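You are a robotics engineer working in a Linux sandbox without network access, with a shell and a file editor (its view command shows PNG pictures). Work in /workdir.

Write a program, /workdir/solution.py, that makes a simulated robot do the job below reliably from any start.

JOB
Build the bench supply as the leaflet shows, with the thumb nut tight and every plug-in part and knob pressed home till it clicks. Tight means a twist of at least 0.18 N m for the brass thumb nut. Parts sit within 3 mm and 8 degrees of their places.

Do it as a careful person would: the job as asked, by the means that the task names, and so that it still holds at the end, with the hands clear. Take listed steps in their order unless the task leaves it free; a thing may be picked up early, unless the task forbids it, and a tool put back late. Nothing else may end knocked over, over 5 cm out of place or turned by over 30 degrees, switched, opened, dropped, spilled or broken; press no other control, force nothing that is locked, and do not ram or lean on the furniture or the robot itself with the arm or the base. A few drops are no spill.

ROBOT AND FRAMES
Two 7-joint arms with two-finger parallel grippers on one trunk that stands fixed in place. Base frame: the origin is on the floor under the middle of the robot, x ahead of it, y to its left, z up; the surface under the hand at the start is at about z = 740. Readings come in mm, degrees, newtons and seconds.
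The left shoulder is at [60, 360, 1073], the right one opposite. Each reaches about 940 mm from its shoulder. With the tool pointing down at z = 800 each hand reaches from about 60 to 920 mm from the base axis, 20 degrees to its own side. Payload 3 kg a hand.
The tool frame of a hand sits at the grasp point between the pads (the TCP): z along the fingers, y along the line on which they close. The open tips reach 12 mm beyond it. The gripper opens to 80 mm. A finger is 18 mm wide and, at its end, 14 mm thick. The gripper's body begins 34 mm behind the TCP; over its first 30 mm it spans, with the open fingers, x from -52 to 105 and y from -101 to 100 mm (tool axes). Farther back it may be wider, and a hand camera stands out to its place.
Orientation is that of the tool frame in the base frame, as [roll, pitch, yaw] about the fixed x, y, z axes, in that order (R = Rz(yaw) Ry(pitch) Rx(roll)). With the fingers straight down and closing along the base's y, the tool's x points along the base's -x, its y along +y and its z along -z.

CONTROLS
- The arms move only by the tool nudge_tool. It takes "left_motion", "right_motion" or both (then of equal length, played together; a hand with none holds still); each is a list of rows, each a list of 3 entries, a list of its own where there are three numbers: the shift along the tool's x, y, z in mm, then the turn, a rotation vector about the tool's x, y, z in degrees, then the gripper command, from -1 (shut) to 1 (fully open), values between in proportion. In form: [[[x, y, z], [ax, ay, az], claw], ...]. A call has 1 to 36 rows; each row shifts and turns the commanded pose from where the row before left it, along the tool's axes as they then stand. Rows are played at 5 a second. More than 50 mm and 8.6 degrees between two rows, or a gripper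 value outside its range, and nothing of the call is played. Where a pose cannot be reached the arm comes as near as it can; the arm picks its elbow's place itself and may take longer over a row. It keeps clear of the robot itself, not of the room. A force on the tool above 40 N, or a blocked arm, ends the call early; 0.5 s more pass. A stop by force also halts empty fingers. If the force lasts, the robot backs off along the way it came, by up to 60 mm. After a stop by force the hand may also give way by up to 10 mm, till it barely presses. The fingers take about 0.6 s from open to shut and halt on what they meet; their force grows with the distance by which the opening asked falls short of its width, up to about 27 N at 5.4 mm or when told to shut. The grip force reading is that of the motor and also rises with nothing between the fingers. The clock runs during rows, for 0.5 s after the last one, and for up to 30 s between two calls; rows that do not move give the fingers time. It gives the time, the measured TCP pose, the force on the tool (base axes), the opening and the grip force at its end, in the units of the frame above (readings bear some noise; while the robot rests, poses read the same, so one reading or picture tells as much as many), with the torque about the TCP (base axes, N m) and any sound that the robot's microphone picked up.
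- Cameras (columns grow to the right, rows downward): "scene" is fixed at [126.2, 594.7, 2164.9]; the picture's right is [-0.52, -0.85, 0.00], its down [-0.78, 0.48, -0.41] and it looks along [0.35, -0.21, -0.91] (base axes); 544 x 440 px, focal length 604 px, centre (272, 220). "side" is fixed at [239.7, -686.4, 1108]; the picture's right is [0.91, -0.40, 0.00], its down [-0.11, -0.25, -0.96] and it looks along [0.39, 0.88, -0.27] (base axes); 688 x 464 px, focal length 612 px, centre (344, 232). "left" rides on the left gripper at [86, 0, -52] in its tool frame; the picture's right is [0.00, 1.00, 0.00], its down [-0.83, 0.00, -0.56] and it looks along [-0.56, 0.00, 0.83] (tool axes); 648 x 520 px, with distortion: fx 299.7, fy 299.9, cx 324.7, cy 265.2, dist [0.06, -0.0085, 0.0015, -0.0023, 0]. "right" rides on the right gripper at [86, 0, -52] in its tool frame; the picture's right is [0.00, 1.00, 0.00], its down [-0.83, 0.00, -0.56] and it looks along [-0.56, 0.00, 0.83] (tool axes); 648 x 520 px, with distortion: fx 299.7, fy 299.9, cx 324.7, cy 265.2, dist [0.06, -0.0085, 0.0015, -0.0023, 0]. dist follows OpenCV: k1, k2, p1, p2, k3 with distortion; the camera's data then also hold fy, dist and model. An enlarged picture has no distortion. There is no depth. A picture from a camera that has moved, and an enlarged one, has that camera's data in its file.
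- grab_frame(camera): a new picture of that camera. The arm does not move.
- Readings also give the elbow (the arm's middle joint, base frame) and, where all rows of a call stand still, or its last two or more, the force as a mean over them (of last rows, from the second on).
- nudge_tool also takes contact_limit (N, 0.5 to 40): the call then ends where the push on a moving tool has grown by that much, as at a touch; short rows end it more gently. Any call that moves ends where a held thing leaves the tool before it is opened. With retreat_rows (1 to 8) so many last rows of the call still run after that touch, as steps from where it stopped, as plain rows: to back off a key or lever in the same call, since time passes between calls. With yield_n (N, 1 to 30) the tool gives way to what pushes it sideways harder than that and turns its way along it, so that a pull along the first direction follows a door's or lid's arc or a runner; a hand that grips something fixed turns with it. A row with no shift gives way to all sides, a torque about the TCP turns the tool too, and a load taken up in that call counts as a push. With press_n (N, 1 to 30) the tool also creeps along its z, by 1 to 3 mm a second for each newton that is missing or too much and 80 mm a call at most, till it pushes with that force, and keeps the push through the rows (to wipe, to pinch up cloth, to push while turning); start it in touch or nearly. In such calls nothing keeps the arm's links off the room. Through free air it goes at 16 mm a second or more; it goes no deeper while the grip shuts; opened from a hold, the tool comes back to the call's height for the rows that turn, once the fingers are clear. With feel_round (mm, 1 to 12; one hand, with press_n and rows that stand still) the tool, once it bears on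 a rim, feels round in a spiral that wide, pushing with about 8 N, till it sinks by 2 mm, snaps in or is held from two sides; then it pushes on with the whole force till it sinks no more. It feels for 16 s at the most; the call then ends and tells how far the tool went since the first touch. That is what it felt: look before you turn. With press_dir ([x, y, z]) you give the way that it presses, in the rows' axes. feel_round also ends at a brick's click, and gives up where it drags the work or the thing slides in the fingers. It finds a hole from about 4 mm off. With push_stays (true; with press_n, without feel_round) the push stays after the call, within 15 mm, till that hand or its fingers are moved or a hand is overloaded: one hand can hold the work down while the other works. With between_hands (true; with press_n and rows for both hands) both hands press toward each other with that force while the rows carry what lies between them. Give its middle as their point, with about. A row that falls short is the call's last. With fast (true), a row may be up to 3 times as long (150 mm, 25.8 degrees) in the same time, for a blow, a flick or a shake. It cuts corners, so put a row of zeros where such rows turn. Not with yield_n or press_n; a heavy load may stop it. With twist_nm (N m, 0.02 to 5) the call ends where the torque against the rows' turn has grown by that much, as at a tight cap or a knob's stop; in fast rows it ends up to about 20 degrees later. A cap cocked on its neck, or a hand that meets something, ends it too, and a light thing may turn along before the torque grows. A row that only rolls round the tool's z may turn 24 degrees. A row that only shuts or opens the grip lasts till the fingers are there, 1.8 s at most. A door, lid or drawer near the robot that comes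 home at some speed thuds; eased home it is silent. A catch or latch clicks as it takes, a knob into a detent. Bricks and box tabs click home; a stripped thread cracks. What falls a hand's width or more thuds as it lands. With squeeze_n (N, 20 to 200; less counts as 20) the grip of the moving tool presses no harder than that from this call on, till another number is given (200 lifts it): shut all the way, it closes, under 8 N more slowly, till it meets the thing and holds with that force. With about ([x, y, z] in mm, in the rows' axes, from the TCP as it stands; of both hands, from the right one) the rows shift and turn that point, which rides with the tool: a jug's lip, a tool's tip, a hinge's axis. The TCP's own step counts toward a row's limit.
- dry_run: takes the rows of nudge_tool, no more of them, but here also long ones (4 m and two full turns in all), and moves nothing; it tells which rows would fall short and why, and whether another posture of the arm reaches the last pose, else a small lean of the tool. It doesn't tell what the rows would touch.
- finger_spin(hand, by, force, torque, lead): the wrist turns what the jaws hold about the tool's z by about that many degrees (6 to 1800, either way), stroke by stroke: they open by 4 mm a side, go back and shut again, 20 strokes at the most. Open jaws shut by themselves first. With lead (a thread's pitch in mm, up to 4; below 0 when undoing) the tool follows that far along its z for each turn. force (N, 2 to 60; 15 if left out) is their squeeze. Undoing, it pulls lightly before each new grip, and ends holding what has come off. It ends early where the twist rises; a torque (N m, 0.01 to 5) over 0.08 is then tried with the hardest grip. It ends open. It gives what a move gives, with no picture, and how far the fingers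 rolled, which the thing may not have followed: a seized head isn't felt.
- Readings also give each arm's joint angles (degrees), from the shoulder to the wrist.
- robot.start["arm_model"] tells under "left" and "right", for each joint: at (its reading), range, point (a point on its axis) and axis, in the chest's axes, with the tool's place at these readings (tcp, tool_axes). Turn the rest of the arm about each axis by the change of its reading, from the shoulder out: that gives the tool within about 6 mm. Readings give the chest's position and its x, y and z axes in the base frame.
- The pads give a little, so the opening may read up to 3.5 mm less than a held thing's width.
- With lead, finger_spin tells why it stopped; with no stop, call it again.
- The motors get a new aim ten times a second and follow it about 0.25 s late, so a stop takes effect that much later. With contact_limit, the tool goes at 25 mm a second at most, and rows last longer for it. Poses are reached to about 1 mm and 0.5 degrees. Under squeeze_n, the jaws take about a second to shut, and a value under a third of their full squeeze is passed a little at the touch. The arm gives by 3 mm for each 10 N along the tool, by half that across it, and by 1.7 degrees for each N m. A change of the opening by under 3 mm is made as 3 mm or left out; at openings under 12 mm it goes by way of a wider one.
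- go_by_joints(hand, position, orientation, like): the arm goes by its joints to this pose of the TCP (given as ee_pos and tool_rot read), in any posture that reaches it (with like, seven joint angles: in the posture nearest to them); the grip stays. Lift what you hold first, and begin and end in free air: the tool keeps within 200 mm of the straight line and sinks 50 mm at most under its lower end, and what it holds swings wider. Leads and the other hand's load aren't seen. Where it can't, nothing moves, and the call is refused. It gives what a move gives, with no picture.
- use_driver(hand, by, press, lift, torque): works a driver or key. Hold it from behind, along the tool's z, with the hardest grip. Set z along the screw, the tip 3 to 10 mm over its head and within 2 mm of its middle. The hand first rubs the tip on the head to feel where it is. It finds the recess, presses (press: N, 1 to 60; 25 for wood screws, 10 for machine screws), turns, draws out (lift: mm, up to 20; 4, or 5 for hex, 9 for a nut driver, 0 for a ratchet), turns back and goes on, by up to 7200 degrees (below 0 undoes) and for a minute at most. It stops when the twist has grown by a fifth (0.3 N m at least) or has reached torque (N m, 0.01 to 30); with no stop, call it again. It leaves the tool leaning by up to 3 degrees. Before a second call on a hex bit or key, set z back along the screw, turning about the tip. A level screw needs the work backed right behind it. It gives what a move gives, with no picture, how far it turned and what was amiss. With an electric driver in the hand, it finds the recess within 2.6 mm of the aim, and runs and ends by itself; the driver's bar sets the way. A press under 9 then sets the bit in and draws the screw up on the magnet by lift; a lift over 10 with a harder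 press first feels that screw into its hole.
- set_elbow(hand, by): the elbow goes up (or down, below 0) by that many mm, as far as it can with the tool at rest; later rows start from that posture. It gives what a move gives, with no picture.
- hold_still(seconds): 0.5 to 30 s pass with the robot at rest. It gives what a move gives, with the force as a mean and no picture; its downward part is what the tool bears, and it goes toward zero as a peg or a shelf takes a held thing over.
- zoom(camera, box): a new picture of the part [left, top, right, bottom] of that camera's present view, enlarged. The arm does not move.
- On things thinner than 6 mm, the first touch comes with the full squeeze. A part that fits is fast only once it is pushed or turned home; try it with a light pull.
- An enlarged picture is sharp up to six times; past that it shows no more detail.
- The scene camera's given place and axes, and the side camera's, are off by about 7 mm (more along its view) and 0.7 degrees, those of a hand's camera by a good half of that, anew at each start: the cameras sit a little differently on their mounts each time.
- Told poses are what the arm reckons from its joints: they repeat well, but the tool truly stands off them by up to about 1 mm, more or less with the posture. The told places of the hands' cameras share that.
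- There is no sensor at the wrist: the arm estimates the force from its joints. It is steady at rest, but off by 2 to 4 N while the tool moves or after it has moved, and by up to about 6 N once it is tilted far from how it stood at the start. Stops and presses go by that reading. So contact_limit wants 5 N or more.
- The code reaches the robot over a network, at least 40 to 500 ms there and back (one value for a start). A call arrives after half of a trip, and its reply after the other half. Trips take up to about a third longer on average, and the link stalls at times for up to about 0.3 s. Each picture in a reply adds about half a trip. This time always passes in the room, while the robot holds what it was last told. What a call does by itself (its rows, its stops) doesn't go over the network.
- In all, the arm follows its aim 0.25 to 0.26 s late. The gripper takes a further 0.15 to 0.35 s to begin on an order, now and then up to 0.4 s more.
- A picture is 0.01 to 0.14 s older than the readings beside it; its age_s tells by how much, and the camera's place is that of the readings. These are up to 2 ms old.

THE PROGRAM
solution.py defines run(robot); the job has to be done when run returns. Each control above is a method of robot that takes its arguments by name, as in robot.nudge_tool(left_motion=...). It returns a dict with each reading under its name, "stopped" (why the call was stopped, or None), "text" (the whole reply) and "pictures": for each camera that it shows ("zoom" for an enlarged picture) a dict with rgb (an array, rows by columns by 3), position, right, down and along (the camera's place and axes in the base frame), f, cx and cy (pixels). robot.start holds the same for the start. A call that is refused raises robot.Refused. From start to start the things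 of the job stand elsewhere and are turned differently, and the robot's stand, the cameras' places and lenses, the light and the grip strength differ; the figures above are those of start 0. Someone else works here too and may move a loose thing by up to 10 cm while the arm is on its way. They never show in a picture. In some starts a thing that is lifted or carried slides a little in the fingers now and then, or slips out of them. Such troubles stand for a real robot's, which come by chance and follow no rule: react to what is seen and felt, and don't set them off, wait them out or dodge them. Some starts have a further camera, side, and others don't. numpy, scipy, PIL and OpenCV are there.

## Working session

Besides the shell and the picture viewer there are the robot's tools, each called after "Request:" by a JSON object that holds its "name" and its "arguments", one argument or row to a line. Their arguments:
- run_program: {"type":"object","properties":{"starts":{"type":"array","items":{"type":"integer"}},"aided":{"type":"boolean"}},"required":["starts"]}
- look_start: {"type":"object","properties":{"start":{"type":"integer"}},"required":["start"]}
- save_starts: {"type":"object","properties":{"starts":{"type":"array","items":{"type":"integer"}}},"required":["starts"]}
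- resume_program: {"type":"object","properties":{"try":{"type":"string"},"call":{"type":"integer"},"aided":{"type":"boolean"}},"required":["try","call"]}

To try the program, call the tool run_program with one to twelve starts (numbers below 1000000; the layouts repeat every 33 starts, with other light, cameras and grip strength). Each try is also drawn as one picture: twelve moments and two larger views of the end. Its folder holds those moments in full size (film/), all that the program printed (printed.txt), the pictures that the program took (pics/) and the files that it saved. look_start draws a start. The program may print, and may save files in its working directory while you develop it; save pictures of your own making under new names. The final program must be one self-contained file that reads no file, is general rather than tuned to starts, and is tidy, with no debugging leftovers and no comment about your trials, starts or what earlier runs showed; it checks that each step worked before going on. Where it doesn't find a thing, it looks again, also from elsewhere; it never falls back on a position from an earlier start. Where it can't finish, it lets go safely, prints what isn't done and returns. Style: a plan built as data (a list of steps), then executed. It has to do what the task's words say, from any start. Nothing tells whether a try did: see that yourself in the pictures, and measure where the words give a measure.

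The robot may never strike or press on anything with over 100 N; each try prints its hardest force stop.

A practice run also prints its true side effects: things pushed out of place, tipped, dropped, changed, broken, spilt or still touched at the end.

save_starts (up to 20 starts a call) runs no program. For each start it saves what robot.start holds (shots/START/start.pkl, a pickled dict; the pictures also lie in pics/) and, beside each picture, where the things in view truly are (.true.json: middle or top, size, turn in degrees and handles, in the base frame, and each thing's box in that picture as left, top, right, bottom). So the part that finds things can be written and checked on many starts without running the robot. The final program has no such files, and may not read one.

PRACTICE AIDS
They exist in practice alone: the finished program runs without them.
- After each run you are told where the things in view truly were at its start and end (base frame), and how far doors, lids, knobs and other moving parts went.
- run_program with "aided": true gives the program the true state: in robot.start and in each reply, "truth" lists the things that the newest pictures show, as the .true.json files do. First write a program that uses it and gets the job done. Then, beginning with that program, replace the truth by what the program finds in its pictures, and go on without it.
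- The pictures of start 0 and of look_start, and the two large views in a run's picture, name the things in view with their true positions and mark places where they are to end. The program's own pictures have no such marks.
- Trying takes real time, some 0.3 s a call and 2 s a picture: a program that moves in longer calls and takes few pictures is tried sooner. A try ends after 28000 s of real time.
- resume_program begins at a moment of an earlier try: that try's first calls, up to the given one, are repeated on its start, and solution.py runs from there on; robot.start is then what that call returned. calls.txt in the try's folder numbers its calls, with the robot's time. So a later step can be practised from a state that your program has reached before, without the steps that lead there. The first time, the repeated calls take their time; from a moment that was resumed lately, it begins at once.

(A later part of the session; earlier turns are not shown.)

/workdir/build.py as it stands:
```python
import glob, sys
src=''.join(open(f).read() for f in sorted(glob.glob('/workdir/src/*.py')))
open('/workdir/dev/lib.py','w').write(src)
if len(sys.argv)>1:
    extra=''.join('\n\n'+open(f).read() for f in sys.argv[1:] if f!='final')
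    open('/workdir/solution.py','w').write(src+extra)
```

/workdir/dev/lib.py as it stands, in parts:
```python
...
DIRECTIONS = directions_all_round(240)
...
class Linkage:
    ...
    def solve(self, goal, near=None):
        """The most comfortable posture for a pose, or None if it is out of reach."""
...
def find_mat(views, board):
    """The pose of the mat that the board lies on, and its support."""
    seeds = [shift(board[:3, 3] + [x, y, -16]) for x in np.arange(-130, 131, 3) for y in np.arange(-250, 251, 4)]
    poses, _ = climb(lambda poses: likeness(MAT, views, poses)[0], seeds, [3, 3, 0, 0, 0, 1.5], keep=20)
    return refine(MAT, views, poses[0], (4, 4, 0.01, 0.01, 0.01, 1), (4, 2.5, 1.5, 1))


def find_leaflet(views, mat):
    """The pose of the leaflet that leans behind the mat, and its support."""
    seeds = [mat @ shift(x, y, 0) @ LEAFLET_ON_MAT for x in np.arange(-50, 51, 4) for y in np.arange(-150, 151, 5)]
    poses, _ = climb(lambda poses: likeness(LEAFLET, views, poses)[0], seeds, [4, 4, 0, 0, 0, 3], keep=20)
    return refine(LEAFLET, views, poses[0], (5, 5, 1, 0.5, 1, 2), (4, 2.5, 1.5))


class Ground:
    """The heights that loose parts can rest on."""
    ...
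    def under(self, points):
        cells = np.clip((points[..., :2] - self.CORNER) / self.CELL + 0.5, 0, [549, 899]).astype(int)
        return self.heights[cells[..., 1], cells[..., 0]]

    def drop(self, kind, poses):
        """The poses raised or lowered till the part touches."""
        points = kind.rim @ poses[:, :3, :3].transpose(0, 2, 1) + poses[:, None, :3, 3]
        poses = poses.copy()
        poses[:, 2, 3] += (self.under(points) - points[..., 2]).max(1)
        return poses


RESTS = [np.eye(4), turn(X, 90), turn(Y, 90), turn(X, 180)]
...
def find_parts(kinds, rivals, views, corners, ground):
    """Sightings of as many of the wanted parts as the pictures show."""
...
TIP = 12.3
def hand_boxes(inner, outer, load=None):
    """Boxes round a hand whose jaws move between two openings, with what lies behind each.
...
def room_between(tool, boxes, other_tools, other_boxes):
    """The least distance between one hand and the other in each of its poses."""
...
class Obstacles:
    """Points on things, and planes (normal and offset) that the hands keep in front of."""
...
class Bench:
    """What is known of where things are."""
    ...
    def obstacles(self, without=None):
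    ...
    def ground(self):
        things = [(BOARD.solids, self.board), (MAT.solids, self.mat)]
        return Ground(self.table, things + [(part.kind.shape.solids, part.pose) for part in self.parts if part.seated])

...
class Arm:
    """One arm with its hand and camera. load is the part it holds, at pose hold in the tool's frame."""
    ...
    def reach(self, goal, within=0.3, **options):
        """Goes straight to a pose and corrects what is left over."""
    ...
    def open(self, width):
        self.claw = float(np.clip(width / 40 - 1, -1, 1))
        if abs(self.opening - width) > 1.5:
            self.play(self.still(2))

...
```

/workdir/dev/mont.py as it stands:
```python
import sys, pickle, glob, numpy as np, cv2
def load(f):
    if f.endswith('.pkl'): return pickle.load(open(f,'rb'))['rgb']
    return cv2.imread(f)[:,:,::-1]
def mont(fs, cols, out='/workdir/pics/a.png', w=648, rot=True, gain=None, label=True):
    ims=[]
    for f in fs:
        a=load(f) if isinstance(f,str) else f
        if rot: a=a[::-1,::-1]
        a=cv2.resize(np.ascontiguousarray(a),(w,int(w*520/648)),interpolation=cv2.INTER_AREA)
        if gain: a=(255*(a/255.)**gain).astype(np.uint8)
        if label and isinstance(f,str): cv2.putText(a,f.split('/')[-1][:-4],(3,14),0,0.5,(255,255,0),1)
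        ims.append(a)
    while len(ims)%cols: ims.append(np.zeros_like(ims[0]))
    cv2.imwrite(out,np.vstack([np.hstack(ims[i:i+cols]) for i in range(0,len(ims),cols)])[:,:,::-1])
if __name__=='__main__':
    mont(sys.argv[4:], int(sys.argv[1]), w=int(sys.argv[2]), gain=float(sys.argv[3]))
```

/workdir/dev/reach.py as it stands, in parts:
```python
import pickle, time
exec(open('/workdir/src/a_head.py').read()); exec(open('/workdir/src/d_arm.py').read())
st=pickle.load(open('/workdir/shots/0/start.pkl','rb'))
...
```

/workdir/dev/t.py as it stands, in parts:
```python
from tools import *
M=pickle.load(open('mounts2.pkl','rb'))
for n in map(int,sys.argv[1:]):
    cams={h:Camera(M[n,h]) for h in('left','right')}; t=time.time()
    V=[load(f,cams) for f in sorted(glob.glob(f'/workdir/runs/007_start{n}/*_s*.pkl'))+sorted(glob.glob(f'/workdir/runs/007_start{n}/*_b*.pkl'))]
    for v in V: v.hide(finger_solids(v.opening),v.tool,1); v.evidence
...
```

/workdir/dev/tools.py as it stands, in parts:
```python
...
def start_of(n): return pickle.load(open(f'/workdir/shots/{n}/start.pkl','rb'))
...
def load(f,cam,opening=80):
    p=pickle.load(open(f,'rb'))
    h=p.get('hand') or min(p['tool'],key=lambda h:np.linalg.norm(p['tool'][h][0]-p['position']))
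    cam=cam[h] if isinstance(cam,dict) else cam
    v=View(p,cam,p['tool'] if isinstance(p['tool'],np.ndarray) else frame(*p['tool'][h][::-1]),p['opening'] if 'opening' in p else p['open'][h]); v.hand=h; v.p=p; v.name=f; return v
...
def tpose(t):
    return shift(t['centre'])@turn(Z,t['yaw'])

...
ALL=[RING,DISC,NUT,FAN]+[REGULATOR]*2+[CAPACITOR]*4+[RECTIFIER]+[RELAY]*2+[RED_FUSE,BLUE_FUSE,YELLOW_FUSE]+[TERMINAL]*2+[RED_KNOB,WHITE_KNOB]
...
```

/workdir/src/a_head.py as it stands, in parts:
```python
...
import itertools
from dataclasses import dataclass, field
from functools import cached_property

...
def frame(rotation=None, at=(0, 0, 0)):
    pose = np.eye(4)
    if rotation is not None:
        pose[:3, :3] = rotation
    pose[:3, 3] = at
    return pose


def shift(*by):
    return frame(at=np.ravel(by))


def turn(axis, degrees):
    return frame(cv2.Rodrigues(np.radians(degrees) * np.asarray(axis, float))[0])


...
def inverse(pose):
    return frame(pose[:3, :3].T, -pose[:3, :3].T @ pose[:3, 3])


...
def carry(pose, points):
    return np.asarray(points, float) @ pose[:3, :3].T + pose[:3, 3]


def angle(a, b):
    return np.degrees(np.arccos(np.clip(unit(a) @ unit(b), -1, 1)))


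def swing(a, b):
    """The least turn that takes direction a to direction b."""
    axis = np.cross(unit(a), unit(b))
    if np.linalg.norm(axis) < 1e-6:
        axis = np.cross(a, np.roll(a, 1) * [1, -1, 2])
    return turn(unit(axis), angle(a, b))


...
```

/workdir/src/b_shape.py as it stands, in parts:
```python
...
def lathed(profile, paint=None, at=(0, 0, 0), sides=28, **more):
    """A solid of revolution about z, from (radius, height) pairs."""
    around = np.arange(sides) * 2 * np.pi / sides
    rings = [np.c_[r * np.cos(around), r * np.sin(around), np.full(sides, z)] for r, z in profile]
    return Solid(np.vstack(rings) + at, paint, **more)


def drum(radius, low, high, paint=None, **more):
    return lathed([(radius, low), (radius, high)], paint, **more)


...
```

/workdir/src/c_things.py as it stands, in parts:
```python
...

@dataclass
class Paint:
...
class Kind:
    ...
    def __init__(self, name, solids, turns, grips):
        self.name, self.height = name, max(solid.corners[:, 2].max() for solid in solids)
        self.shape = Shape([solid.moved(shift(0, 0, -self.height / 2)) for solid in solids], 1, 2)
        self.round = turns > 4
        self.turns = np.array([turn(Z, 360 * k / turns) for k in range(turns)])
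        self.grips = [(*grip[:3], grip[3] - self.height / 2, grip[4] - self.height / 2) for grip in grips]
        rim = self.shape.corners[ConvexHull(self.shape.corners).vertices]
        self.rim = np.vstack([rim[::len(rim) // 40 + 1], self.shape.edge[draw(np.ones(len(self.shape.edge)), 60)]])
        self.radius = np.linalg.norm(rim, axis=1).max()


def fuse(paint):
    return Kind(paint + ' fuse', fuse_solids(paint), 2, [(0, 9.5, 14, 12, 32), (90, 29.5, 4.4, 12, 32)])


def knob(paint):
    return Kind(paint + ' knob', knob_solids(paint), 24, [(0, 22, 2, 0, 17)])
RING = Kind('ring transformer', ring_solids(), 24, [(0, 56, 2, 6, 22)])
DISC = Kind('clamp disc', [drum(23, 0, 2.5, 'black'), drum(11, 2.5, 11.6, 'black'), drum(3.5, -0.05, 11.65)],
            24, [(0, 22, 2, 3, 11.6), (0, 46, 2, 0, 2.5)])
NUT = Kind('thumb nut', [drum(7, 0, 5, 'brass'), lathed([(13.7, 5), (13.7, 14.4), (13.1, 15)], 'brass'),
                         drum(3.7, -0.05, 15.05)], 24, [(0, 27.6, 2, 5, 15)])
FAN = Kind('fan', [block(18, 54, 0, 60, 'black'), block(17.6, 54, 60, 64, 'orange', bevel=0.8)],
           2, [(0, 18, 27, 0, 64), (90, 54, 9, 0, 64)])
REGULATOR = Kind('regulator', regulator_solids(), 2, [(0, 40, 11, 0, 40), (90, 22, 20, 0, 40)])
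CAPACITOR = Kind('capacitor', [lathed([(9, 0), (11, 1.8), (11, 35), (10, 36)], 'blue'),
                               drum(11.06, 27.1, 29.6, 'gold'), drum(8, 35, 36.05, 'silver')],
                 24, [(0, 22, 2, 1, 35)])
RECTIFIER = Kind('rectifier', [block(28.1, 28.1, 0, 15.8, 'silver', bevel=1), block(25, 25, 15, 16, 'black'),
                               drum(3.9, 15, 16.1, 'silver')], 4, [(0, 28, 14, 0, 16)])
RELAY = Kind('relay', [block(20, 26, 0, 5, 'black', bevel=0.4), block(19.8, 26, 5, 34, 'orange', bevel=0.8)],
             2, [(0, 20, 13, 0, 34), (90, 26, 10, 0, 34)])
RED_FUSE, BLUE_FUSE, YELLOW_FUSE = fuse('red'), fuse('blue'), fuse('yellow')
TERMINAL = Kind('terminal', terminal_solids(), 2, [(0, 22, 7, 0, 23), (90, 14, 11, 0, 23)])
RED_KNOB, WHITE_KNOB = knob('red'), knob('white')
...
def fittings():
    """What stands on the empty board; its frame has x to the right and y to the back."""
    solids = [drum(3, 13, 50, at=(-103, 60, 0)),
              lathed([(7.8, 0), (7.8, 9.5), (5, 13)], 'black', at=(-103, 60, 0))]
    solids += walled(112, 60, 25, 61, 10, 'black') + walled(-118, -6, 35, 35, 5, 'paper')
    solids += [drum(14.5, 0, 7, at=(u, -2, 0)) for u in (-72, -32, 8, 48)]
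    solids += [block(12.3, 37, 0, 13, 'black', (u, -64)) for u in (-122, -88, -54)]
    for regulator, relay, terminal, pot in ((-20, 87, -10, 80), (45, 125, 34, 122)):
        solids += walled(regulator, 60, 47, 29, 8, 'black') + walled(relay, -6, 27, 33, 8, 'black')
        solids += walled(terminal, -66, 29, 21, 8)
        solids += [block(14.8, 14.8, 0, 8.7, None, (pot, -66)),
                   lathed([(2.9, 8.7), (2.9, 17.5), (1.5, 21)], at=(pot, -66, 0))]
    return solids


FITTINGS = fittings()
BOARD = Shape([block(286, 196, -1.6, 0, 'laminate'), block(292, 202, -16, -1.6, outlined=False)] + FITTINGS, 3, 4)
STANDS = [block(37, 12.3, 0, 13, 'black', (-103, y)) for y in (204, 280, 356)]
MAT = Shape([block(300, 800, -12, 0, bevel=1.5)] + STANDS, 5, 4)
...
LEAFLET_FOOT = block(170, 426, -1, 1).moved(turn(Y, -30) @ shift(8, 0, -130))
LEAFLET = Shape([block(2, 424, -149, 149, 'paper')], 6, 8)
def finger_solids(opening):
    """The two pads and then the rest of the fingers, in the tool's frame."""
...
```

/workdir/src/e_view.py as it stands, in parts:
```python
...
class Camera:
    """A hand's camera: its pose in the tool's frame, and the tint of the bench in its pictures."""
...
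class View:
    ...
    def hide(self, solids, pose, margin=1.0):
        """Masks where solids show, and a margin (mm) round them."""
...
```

```bash
cd /workdir; cat > src/i_plan.py <<'E'


# ---------------------------------------------------------------- planning

SLACK = 6.0
HAND_OVER_COST, PUT_DOWN_COST = 1.5, 5.0


@dataclass(eq=False)
class Grasp:
    """The tool's pose in a part's frame; entry names the end or side that the fingers come from."""
    kind: Kind
    pose: np.ndarray
    width: float
    cost: float = 0.0
    entry: str = 'other'

    @cached_property
    def boxes(self):
        return hand_boxes(self.width - 1, self.width + SLACK)

    @cached_property
    def possible(self):
        own = Obstacles(self.kind.shape.surface)
        return self.width < 70 and own.room(self.pose, hand_boxes(self.width + 1.6, self.width + SLACK), 1) > 0.4

    def levelled(self, degrees):
        """A rough grasp of a leaning part, with the jaws turned out of line with its faces."""
        pose = self.pose @ turn(X, degrees)
        points = carry(inverse(pose), self.kind.shape.surface)
        across = points[(abs(points[:, 0]) < 10) & (points[:, 2] < TIP + 1), 1]
        if not len(across):
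            return self
        return Grasp(self.kind, pose @ shift(0, (across.min() + across.max()) / 2, 0), np.ptp(across),
                     self.cost + abs(degrees) / 12)


@cache
def grasps_of(kind):
    """The grasps of a kind of part, but for those that its symmetry repeats."""
    entries = []
    for direction, width, breadth, low, high in kind.grips:
        face, half = turn(Z, direction - 90) @ shift(0, 0, (low + high) / 2), (high - low) / 2
        entries += [('top', face @ turn(Y, 180), width, half, breadth), ('bottom', face, width, half, breadth),
                    ('side', face @ turn(Y, 90), width, breadth, half)]
    if kind.rests_on(RESTS[0]) and kind.height > 15.5 and kind is not RING:
        x, y = kind.shape.size[:2] / 2 * (0.75 if kind.round else 1)
        entries += [('other', turn(X, 90), kind.height, y, x), ('other', turn(X, 90) @ turn(Y, 90), kind.height, x, y)]
    grasps = []
    for entry, facing, width, deep, wide in entries:
        offsets = {0}
        if entry == 'side':
            offsets |= {wide - k for k in (-3, -1.5, 0, 2, 4, 7) if k < wide} | {min(0, 7 - wide)}
        for offset, overlap, lean, flip in itertools.product(
                sorted(offsets), (6, 7, 8, 10, 12, 14, 17, 20), (0, 15, -15, 30, -30, 45, -45), (0, 180)):
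            across = min(offset + 9, wide) - max(offset - 9, -wide)
            pivot = min(overlap / 2, deep)
            pose = (facing @ shift(offset, 0, pivot - deep) @ turn(Y, lean) @ turn(Z, flip)
                    @ shift(0, 0, overlap - pivot - TIP))
            cost = (0.1 * abs(min(17, 2 * deep + 7) - overlap) + 0.25 * max(0, 9 - overlap)
                    + 0.12 * max(0, min(13, 2 * wide) - across) + (abs(lean) / 15) ** 1.5 * 0.4)
            grasps.append(Grasp(kind, pose, width, cost, entry))
    return sorted(grasps, key=lambda grasp: grasp.cost)


def grasp_held(arm):
    """The grasp in which an arm holds its part."""
    kind, pose = arm.load.kind, inverse(arm.hold)
    across = carry(arm.hold, kind.shape.surface)
    across = across[(abs(across[:, 0]) < 9) & (across[:, 2] < TIP), 1]
    square = abs(pose[2, 1]) < 0.09 and (kind.round or abs(pose[:2, 1]).max() > 0.996)
    entry = 'other' if not square else 'top' if pose[2, 2] < -0.68 else 'bottom' if pose[2, 2] > 0.68 else 'side'
    return Grasp(kind, pose, np.ptp(across) if len(across) else arm.opening, 0, entry)


@dataclass
class Choice:
    """A possible move: its cost, the tool's pose at its end, and the grasp and arm that it uses."""
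    cost: float
    tool: np.ndarray
    grasp: Grasp = None
    arm: Arm = None
    giver: np.ndarray = None


def cheapest(choices):
    return min(filter(None, choices), key=lambda choice: choice.cost, default=None)


class Planner:
    """Chooses how one part gets from where it is to its seat, among given obstacles."""

    def __init__(self, left, right, step, seat, obstacles):
        self.left, self.right, self.step, self.kind = left, right, step, step.kind
        self.seat, self.obstacles, self.round_seat = seat, obstacles, obstacles.near(seat[:3, 3], 170)
        self.strains, self.fits, self.offers, self.meetings = {}, {}, {}, {}

    def strain(self, arm, tool):
        """The cost of an arm's posture at a pose; infinite if out of reach."""
        key = arm.side, (tool[:3, :3] * 20).round().astype(int).tobytes(), (tool[:3, 3] // 12).tobytes()
        if key not in self.strains:
            joints = arm.linkage.solve(tool)
            strain = np.inf if joints is None else arm.linkage.strain(joints)
            self.strains[key] = 2 * strain if strain < 1.1 else np.inf
        return self.strains[key]

    def fit(self, grasp, least=1.5):
        """The left hand's best pose for putting the part home in a grasp."""
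        if grasp not in self.fits:
            best = None
            if grasp.entry == 'top' and angle(grasp.pose[:3, 2], -Z) < self.step.most_lean:
                tools = self.seat @ self.kind.turns @ grasp.pose
                for tool in sorted(tools, key=lambda tool: tool[0, 0] + 0.3 * tool[1, 0]):
                    room = self.round_seat.room(tool, grasp.boxes)
                    cost = 0.25 * max(0, 5 - room) + 0.1 * (1 + tool[0, 0])
                    if room > least and (best is None or cost < best.cost):
                        best = cheapest([best, Choice(cost + self.strain(self.left, tool), tool, grasp)])
            self.fits[grasp] = best if best and best.cost < np.inf else None
        return self.fits[grasp]

    def meeting(self, giving, taking):
        """The cost and the part's pose of the best place for two grasps to meet."""
        between = inverse(giving.pose) @ taking
        key = (between[:3, :3] * 8).round().astype(int).tobytes()
        if key not in self.meetings:
            level = swing(giving.pose[:3, 2] - taking[:3, 2], Y)
            poses = [shift(400, 40, self.left.bench.table + height) @ turn(Z, yaw) @ turn(Y, roll) @ level
                     for height in (120, 170) for yaw in (0, -20, 20) for roll in range(0, 360, 15)]
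            costs = [2 + (pose @ giving.pose)[2, 2] + (pose @ taking)[2, 2] + pose[2, 3] / 400 - 2.7 for pose in poses]
            found = []
            for cost, pose in sorted(zip(costs, poses), key=lambda pair: pair[0])[:60]:
                if cost < min((c for c, _ in found), default=3) and all(
                        self.obstacles.room(pose @ tool, giving.boxes, 15) >= 15 for tool in (giving.pose, taking)):
                    cost += self.strain(self.right, pose @ giving.pose)
                    cost += self.strain(self.left, pose @ taking) if cost < np.inf else 0
                    found += [(cost, pose @ giving.pose)] if cost < 5 else []
            self.meetings[key] = min(found, key=lambda pair: pair[0], default=None)
        return self.meetings[key]

    def offer(self, giving, least=2.0):
        """The best way for the left hand to take the part from above out of the right one."""
        if giving not in self.offers:
            best, options = None, []
            if giving.entry in ('side', 'bottom'):
                spin = turn(Z, np.degrees(np.arctan2(giving.pose[1, 1], giving.pose[0, 1])))
                turns = spin @ self.kind.turns[::6] if self.kind.round else self.kind.turns
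                tops = [grasp for grasp in grasps_of(self.kind)
                        if grasp.entry == 'top' and grasp.possible and grasp.pose[2, 2] < -0.8]
                for _, group in itertools.groupby(sorted(tops, key=lambda top: top.width), lambda top: top.width):
                    group = [(top, way @ top.pose) for top in group for way in turns]
                    rooms = room_between(giving.pose, giving.boxes, np.array([pose for _, pose in group]), group[0][0].boxes)
                    options += [(top.cost + 0.2 * max(0, 4 - room) + 0.8 * (abs(pose[:3, 1] @ giving.pose[:3, 1]) < 0.5),
                                 top, pose) for (top, pose), room in zip(group, rooms) if room > least]
            for cost, top, pose in sorted(options, key=lambda option: option[0]):
                if best and cost >= best.cost:
                    break
                fit = self.fit(top)
                cost += fit.cost if fit else PUT_DOWN_COST if self.kind.rests_on(RESTS[0]) else np.inf
                meeting = cost < (best.cost if best else np.inf) and self.meeting(giving, pose)
                if meeting:
                    best = cheapest([best, Choice(cost + max(meeting[0], 0), meeting[1] @ inverse(giving.pose) @ pose,
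                                                  Grasp(self.kind, pose, top.width), self.left, meeting[1])])
            self.offers[giving] = best
        return self.offers[giving]

    def onward(self, arm, grasp):
        """The cost of getting the part home from an arm's grasp."""
        if arm is self.left and self.fit(grasp):
            return self.fit(grasp).cost
        if arm is self.right and self.offer(grasp):
            return HAND_OVER_COST + self.offer(grasp).cost
        return PUT_DOWN_COST + HAND_OVER_COST + 2

    def pick(self, pose, ground, limit=np.inf, arms=None):
        """The best way to pick the part up from a pose, if one costs less than limit."""
        grasps, near = grasps_of(self.kind), self.obstacles.near(pose[:3, 3], 190)
        if self.kind.round and abs(pose[2, 2]) < 0.995:
            pose_used = pose @ turn(Z, np.degrees(np.arctan2(-pose[2, 0], pose[2, 1])))
        else:
            pose_used = pose
        tools = (pose_used @ self.kind.turns)[:, None] @ np.array([grasp.pose for grasp in grasps])
        rolls = np.degrees(np.arcsin(tools[..., 2, 1].clip(-1, 1)))
        options = []
        for way, number in zip(*np.nonzero((tools[..., 2, 2] < -0.55) & (abs(rolls) < 48))):
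            grasp, tool, roll = grasps[number], tools[way, number], rolls[way, number]
            cost = grasp.cost + 1.5 * (1 + tool[2, 2])
            for arm in arms or (self.left, self.right):
                straight = grasp.entry == 'top' if arm is self.left else grasp.entry in ('side', 'bottom')
                onward = (0 if arm is self.left else HAND_OVER_COST) if straight else PUT_DOWN_COST + HAND_OVER_COST + 2
                if abs(roll) < 30:
                    options.append((cost + onward, cost, arm, grasp, tool, 0))
                if abs(roll) > 9 and not (self.kind.round and grasp.entry == 'side'):
                    options += [(cost + PUT_DOWN_COST + HAND_OVER_COST + 2 + abs(roll) * share / 12, cost, arm, grasp,
                                 tool, share * roll) for share in (0.5, 0.9)]
        best = None
        for bound, cost, arm, grasp, tool, roll in sorted(options, key=lambda option: option[0]):
            if bound >= (best.cost if best else limit):
                break
            if not grasp.possible or self.strains.get((arm.side, 'far', pose[:3, 3].tobytes())):
                continue
            if roll:
                rough = grasp.levelled(roll)
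                tool, grasp, cost = tool @ inverse(grasp.pose) @ rough.pose, rough, cost + abs(roll) / 12
            tips = carry(tool, [(x, y * (grasp.width / 2 + out), TIP) for x in (-9, 9) for y in (-1, 1) for out in (1, 16)])
            if (tips[:, 2] - ground.under(tips)).min() < 1.2 or not grasp.possible:
                continue
            room = near.room(tool, grasp.boxes, 4)
            if room > 1.2:
                cost += 0.2 * (4 - room) + self.strain(arm, tool)
                if cost < np.inf:
                    cost += self.onward(arm, grasp)
                    if cost < (best.cost if best else limit):
                        best = Choice(cost, tool, grasp, arm)
        return best

    def free_spots(self, ground):
        """Flat spots that both arms reach, the roomiest first."""
        spots = np.array([(x, y, 0) for x in range(370, 600, 15) for y in range(-140, 220, 15)], float)
        spots[:, 2] = ground.under(spots)
        spots = spots[np.ptp(ground.under(spots[:, None] + 55 * DIRECTIONS), axis=1) < 1]
        tall = self.obstacles.points[self.obstacles.points[:, 2] > self.left.bench.table + 13][::5]
        room = np.array([np.linalg.norm(tall[:, :2] - spot[:2], axis=1).min() for spot in spots])
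        worth = np.minimum(room, 130) - 0.15 * np.linalg.norm(spots[:, :2] - [410, 60], axis=1)
        while len(spots):
            spot = spots[worth.argmax()]
            yield spot
            apart = np.linalg.norm(spots - spot, axis=1) > 70
            spots, worth = spots[apart], worth[apart]

    def put_down(self, arm, grasp, ground):
        """Where to put the part down so that the rest of its way is easiest."""
        best = None
        spin = np.eye(4)
        if self.kind.round:
            across = grasp.pose[:3, 1] if abs(grasp.pose[2, 1]) < 0.7 else grasp.pose[:3, 0]
            spin = turn(Z, -np.degrees(np.arctan2(across[1], across[0])))
        rests = [rest @ spin @ way for rest in RESTS if self.kind.rests_on(rest) for way in (np.eye(4), turn(Z, 180))]
        for spot in itertools.islice(self.free_spots(ground), 4):
            for rest, yaw in itertools.product(rests, range(0, 360, 30)):
                pose = ground.drop(self.kind, np.array([shift(spot) @ turn(Z, yaw) @ rest]))[0]
                tool = pose @ grasp.pose
                roll = np.degrees(np.arcsin(tool[2, 1]))
                if tool[2, 2] > -0.6 or abs(roll) > 45:
                    continue
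                hanging = tool @ turn(X, roll * (abs(roll) > 5)) @ inverse(grasp.pose)
                tool = shift(0, 0, 0.8) @ ground.drop(self.kind, np.array([hanging]))[0] @ grasp.pose
                tool[2, 3] += max(0, 1.2 - self.obstacles.room(tool, grasp.boxes))
                if self.obstacles.room(tool, grasp.boxes) < 1:
                    continue
                cost = abs(roll) / 10 + (tool @ inverse(grasp.pose) - pose)[2, 3] / 3 + self.strain(arm, tool)
                limit = best.cost - cost - 0.2 if best else 30
                if cost < np.inf and limit > 0:
                    again = self.pick(pose, ground, min(limit, PUT_DOWN_COST + HAND_OVER_COST + 2))
                    best = cheapest([best, Choice(cost + (again.cost if again else 20), tool, grasp, arm)])
            if best and best.cost < 12:
                break
        return best
E
python3 - <<'E'
p='/workdir/src/i_plan.py'; s=open(p).read()
s=s.replace(" or self.strains.get((arm.side, 'far', pose[:3, 3].tobytes()))","")
open(p,'w').write(s)
p='/workdir/src/a_head.py'; s=open(p).read()
s=s.replace("from functools import cached_property","from functools import cache, cached_property").replace("dataclass, field","dataclass")
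open(p,'w').write(s)
p='/workdir/src/c_things.py'; s=open(p).read()
s=s.replace('''        self.radius = np.linalg.norm(rim, axis=1).max()
''','''        self.radius = np.linalg.norm(rim, axis=1).max()

    def rests_on(self, rest):
        """Whether the part stays put when it is set down turned like this."""
        points = carry(rest, self.shape.surface)
        foot = points[points[:, 2] < points[:, 2].min() + 1.2]
        return np.ptp(foot[:, :2], axis=0).min() > 0.26 * np.ptp(points[:, 2])
''').replace("solids = [drum(3, 13, 50, at=(-103, 60, 0)),","solids = [lathed([(3, 13), (3, 50), (1.6, 52)], at=(-103, 60, 0)),")
open(p,'w').write(s)
E
cat > src/j_steps.py <<'E'


# ---------------------------------------------------------------- the plan

@dataclass
class Step:
    """A part's place on the board, with the heights of its foot as it enters and once it is home."""
    action: str
    kind: Kind
    place: tuple
    mouth: float
    floor: float
    most_lean: float = 35

    def seat(self, board):
        return board @ shift(*self.place, self.floor + self.kind.height / 2)


PLAN = [
    Step('lay', RING, (-103, 60), 52, 0),
    Step('lay', DISC, (-103, 60), 52, 28.3, 20),
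    Step('screw', NUT, (-103, 60), 52, 40, 6),
    Step('press', FAN, (112, 60), 10, 0),
    Step('press', REGULATOR, (-20, 60), 8, 0),
    Step('press', REGULATOR, (45, 60), 8, 0),
    Step('press', CAPACITOR, (-72, -2), 7, 0),
    Step('press', CAPACITOR, (-32, -2), 7, 0),
    Step('press', CAPACITOR, (8, -2), 7, 0),
    Step('press', CAPACITOR, (48, -2), 7, 0),
    Step('press', RECTIFIER, (-118, -6), 5, 0),
    Step('press', RELAY, (87, -6), 8, 0),
    Step('press', RELAY, (125, -6), 8, 0),
    Step('press', RED_FUSE, (-122, -64), 13, 2),
    Step('press', BLUE_FUSE, (-88, -64), 13, 2),
    Step('press', YELLOW_FUSE, (-54, -64), 13, 2),
    Step('press', TERMINAL, (-10, -66), 8, 0),
    Step('press', TERMINAL, (34, -66), 8, 0),
    Step('press', RED_KNOB, (80, -66), 21, 9),
    Step('press', WHITE_KNOB, (122, -66), 21, 9),
]
E
python3 build.py; cd dev; cat > plan_test.py <<'E'
from tools import *
def truth_pose(t,k):
    # approximate: yaw of x axis, tilt about x (about y for parts that lie on their x face)
    R=turn(Z,t['yaw'])@(turn(Y,t['tilt']) if k in(FAN,RELAY,RED_FUSE,BLUE_FUSE) else turn(X,t['tilt']))
    return shift(t['centre'])@R
def world(n):
    M=pickle.load(open('mounts2.pkl','rb')); cams={h:Camera(M[n,h]) for h in('left','right')}
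    try: return pickle.load(open(f'world{n}.pkl','rb'))
    except FileNotFoundError: pass
    V=[load(f,cams) for f in sorted(glob.glob(f'/workdir/runs/007_start{n}/*_s*.pkl'))+sorted(glob.glob(f'/workdir/runs/007_start{n}/*_b*.pkl'))]
    for v in V: v.hide(finger_solids(v.opening),v.tool,1); v.evidence
    B=tpose(V[0].p['truth'][0]); B[2,3]=768
    for v in V: v.hide(BOARD.solids[:2],B,2)
    SV=[v for v in V if '_s' in v.name[-8:]]
    mat,s=find_mat(SV,B); L,s=find_leaflet(SV,mat)
    for v in V: v.hide(FITTINGS,B,1); v.hide(STANDS,mat,1); v.hide(LEAFLET.solids+[LEAFLET_FOOT],L,3)
    taken=find_parts(ALL,ALL,V,(mat[:2,3]-[340,560],mat[:2,3]+[300,530]),Ground(740,[(BOARD.solids,B),(MAT.solids,mat)]))
    w=(B,mat,L,[(s.kind.name,s.pose) for s in taken]); pickle.dump(w,open(f'world{n}.pkl','wb')); return w
for n in map(int,sys.argv[1:]):
    B,mat,L,found=world(n); bench=Bench([s.kind for s in PLAN]); bench.board,bench.mat,bench.leaflet=B,mat,L
    for name,pose in found: next(p for p in bench.parts if p.kind.name==name and p.pose is None).pose=pose
    r=start_of(n); left,right=Arm(None,'left',r,bench),Arm(None,'right',r,bench); left.other,right.other=right,left
    print('START',n)
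    for step,part in zip(PLAN,bench.parts):
        if part.pose is None: print(step.kind.name,'missing'); continue
        t=time.time(); P=Planner(left,right,step,step.seat(B),bench.obstacles(part)); G=bench.ground(); pose=part.pose; line=f'{step.kind.name[:9]:9} {pose[:2,3].round()} t{angle(pose[:3,2],Z):.0f}'
        for i in range(3):
            c=P.pick(pose,G)
            if not c: line+=' NO WAY'; break
            line+=f' |{c.arm.side[0]} {c.grasp.entry[:3]} w{c.grasp.width:.0f} l{angle(c.tool[:3,2],-Z):.0f} c{c.cost:.1f}'; arm,g=c.arm,c.grasp
            if arm is right and P.offer(g):
                o=P.offer(g); arm=left; g=o.grasp; g.entry='top'; line+=f' >L w{g.width:.0f} o{step.kind.height/2-g.pose[2,3]+TIP:.0f} l{angle(g.pose[:3,2],-Z):.0f}'
            if arm is left and P.fit(g): line+=f' fit {P.fit(g).cost:.1f}'; break
            d=P.put_down(arm,g,G)
            if not d: line+=' NO SPOT'; break
            pose=d.tool@inverse(g.pose); line+=f' down {pose[:2,3].round()} t{angle(pose[:3,2],Z):.0f}'
            if g.entry=='other':
                up=max([X,Y,Z,-X,-Y,-Z],key=lambda a:(pose[:3,:3]@a)[2]); 
                if not step.kind.round or abs(up[2])>.5: pose=G.drop(step.kind,np.array([frame((swing(pose[:3,:3]@up,Z)@pose)[:3,:3],pose[:3,3])]))[0]
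        print(line,'%.1fs'%(time.time()-t)); part.pose=step.seat(B); part.seated=True
E
(python3 plan_test.py 0 > /tmp/o1 2>&1 & python3 plan_test.py 6 > /tmp/o2 2>&1; wait); cat /tmp/o1 /tmp/o2
```

```text
START 0
ring tran [762. 639.] t1 |l top w56 l14 c1.1 fit 0.0 2.3s
clamp dis [507. 660.] t17 |l top w22 l17 c1.4 fit 0.3 0.6s
thumb nut [673. 688.] t3 |l top w28 l3 c0.8 fit 0.0 0.5s
fan       [670. -49.] t90 |r sid w54 l1 c2.1 >L w54 o17 l0 fit 0.1 2.6s
regulator [441. -44.] t92 |r sid w40 l2 c1.5 >L w40 o17 l0 fit 0.0 1.8s
regulator [746. 296.] t90 |l sid w40 l15 c9.2 down [400.  40.] t90 |r sid w40 l0 c2.0 >L w40 o12 l0 fit 0.0 13.0s
capacitor [655. 485.] t92 |l sid w22 l2 c8.6 down [400.  40.] t90 |r sid w22 l0 c1.9 >L w22 o18 l0 fit 0.0 15.8s
capacitor [614. 587.] t89 |l oth w36 l1 c8.8 down [400.  40.] t90 |r sid w22 l0 c1.9 >L w22 o18 l0 fit 0.0 14.4s
capacitor [435. 622.] t91 |l oth w36 l1 c8.8 down [400.  40.] t90 |r sid w22 l0 c1.9 >L w22 o18 l0 fit 0.0 15.1s
capacitor [577. 635.] t91 |l sid w22 l1 c8.7 down [400.  40.] t90 |r sid w22 l0 c1.9 >L w22 o18 l0 fit 0.0 13.9s
rectifier [839. 561.] t3 |l top w28 l15 c10.8 down [400.  40.] t0 |l top w28 l0 c9.0 down [400.  40.] t0 |l top w28 l0 c9.0 down [400.  40.] t0 66.0s
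relay     [ 793. -189.] t89 |r sid w26 l2 c2.8 >L w26 o10 l0 fit 0.3 7.1s
relay     [818. -51.] t90 |r sid w26 l30 c10.4 down [400.  40.] t90 |r sid w26 l0 c4.4 >L w26 o15 l30 fit 0.8 29.8s
red fuse  [487. 514.] t116 |l sid w30 l14 c11.5 down [400.  40.] t90 |r sid w30 l15 c3.6 >L w10 o12 l0 fit 0.0 7.6s
blue fuse [473. 186.] t86 NO WAY 0.7s
yellow fu [448. 389.] t88 |l sid w30 l2 c11.6 down [400.  40.] t90 |r sid w30 l0 c4.6 >L w30 o10 l0 fit 0.1 4.9s
terminal  [ 778. -134.] t91 |r sid w22 l14 c5.2 >L w22 o10 l0 fit 0.3 3.4s
terminal  [ 829. -105.] t90 |r sid w22 l15 c6.7 >L w22 o9 l15 fit 0.3 1.5s
red knob  [ 591. -100.] t1 |l top w22 l1 c0.5 fit 0.0 0.8s
white kno [538. -99.] t2 |l top w22 l2 c0.5 fit 0.0 0.7s
START 6
ring tran [758. 575.] t2 |l top w56 l13 c1.1 fit 0.0 1.9s
clamp dis [697. 673.] t1 |l top w22 l1 c1.7 fit 0.1 0.5s
thumb nut [739. 245.] t5 |l top w28 l5 c0.8 fit 0.0 0.2s
fan       [ 745. -126.] t90 |r sid w54 l1 c2.1 >L w54 o17 l0 fit 0.1 2.8s
regulator [ 476. -123.] t79 |r sid w40 l17 c2.3 >L w40 o17 l0 fit 0.0 2.7s
regulator [508.  10.] t90 |r sid w40 l0 c2.0 >L w40 o12 l0 fit 0.0 4.3s
capacitor [474. 169.] t110 |r sid w22 l20 c2.8 >L w22 o18 l0 fit 0.0 12.7s
capacitor [410. 387.] t91 |r sid w22 l14 c3.3 >L w22 o18 l0 fit 0.0 11.7s
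capacitor [667. 571.] t90 |l oth w36 l0 c8.8 down [385.  55.] t90 |r sid w22 l0 c1.9 >L w22 o18 l0 fit 0.0 15.8s
capacitor [631. 582.] t88 |l oth w36 l2 c9.0 down [385.  55.] t90 |r sid w22 l0 c1.9 >L w22 o18 l0 fit 0.0 15.2s
rectifier [611. 399.] t1 |l top w28 l1 c9.0 down [400. -20.] t0 |l top w28 l0 c9.0 down [400. -20.] t0 |l top w28 l0 c9.0 down [400. -20.] t0 64.4s
relay     [ 656. -188.] t90 |r sid w26 l1 c2.8 >L w26 o10 l0 fit 0.3 9.2s
relay     [618.  -1.] t90 |r sid w26 l30 c7.3 >L w26 o15 l30 fit 0.8 9.0s
red fuse  [556. 583.] t92 NO WAY 1.0s
blue fuse [812. 430.] t86 NO WAY 1.0s
yellow fu [511. 601.] t124 |l sid w30 l20 c11.3 down [385.  55.] t90 |r sid w30 l0 c4.6 >L w30 o10 l0 fit 0.1 7.5s
terminal  [ 592. -142.] t89 |r sid w22 l2 c3.9 >L w22 o10 l0 fit 0.3 6.9s
terminal  [ 719. -240.] t90 |r sid w22 l1 c3.6 >L w22 o10 l0 fit 0.1 5.8s
red knob  [690. -78.] t1 |l top w22 l1 c0.5 fit 0.0 1.1s
white kno [568.   0.] t2 |l top w22 l2 c0.5 fit 0.0 1.3s
```

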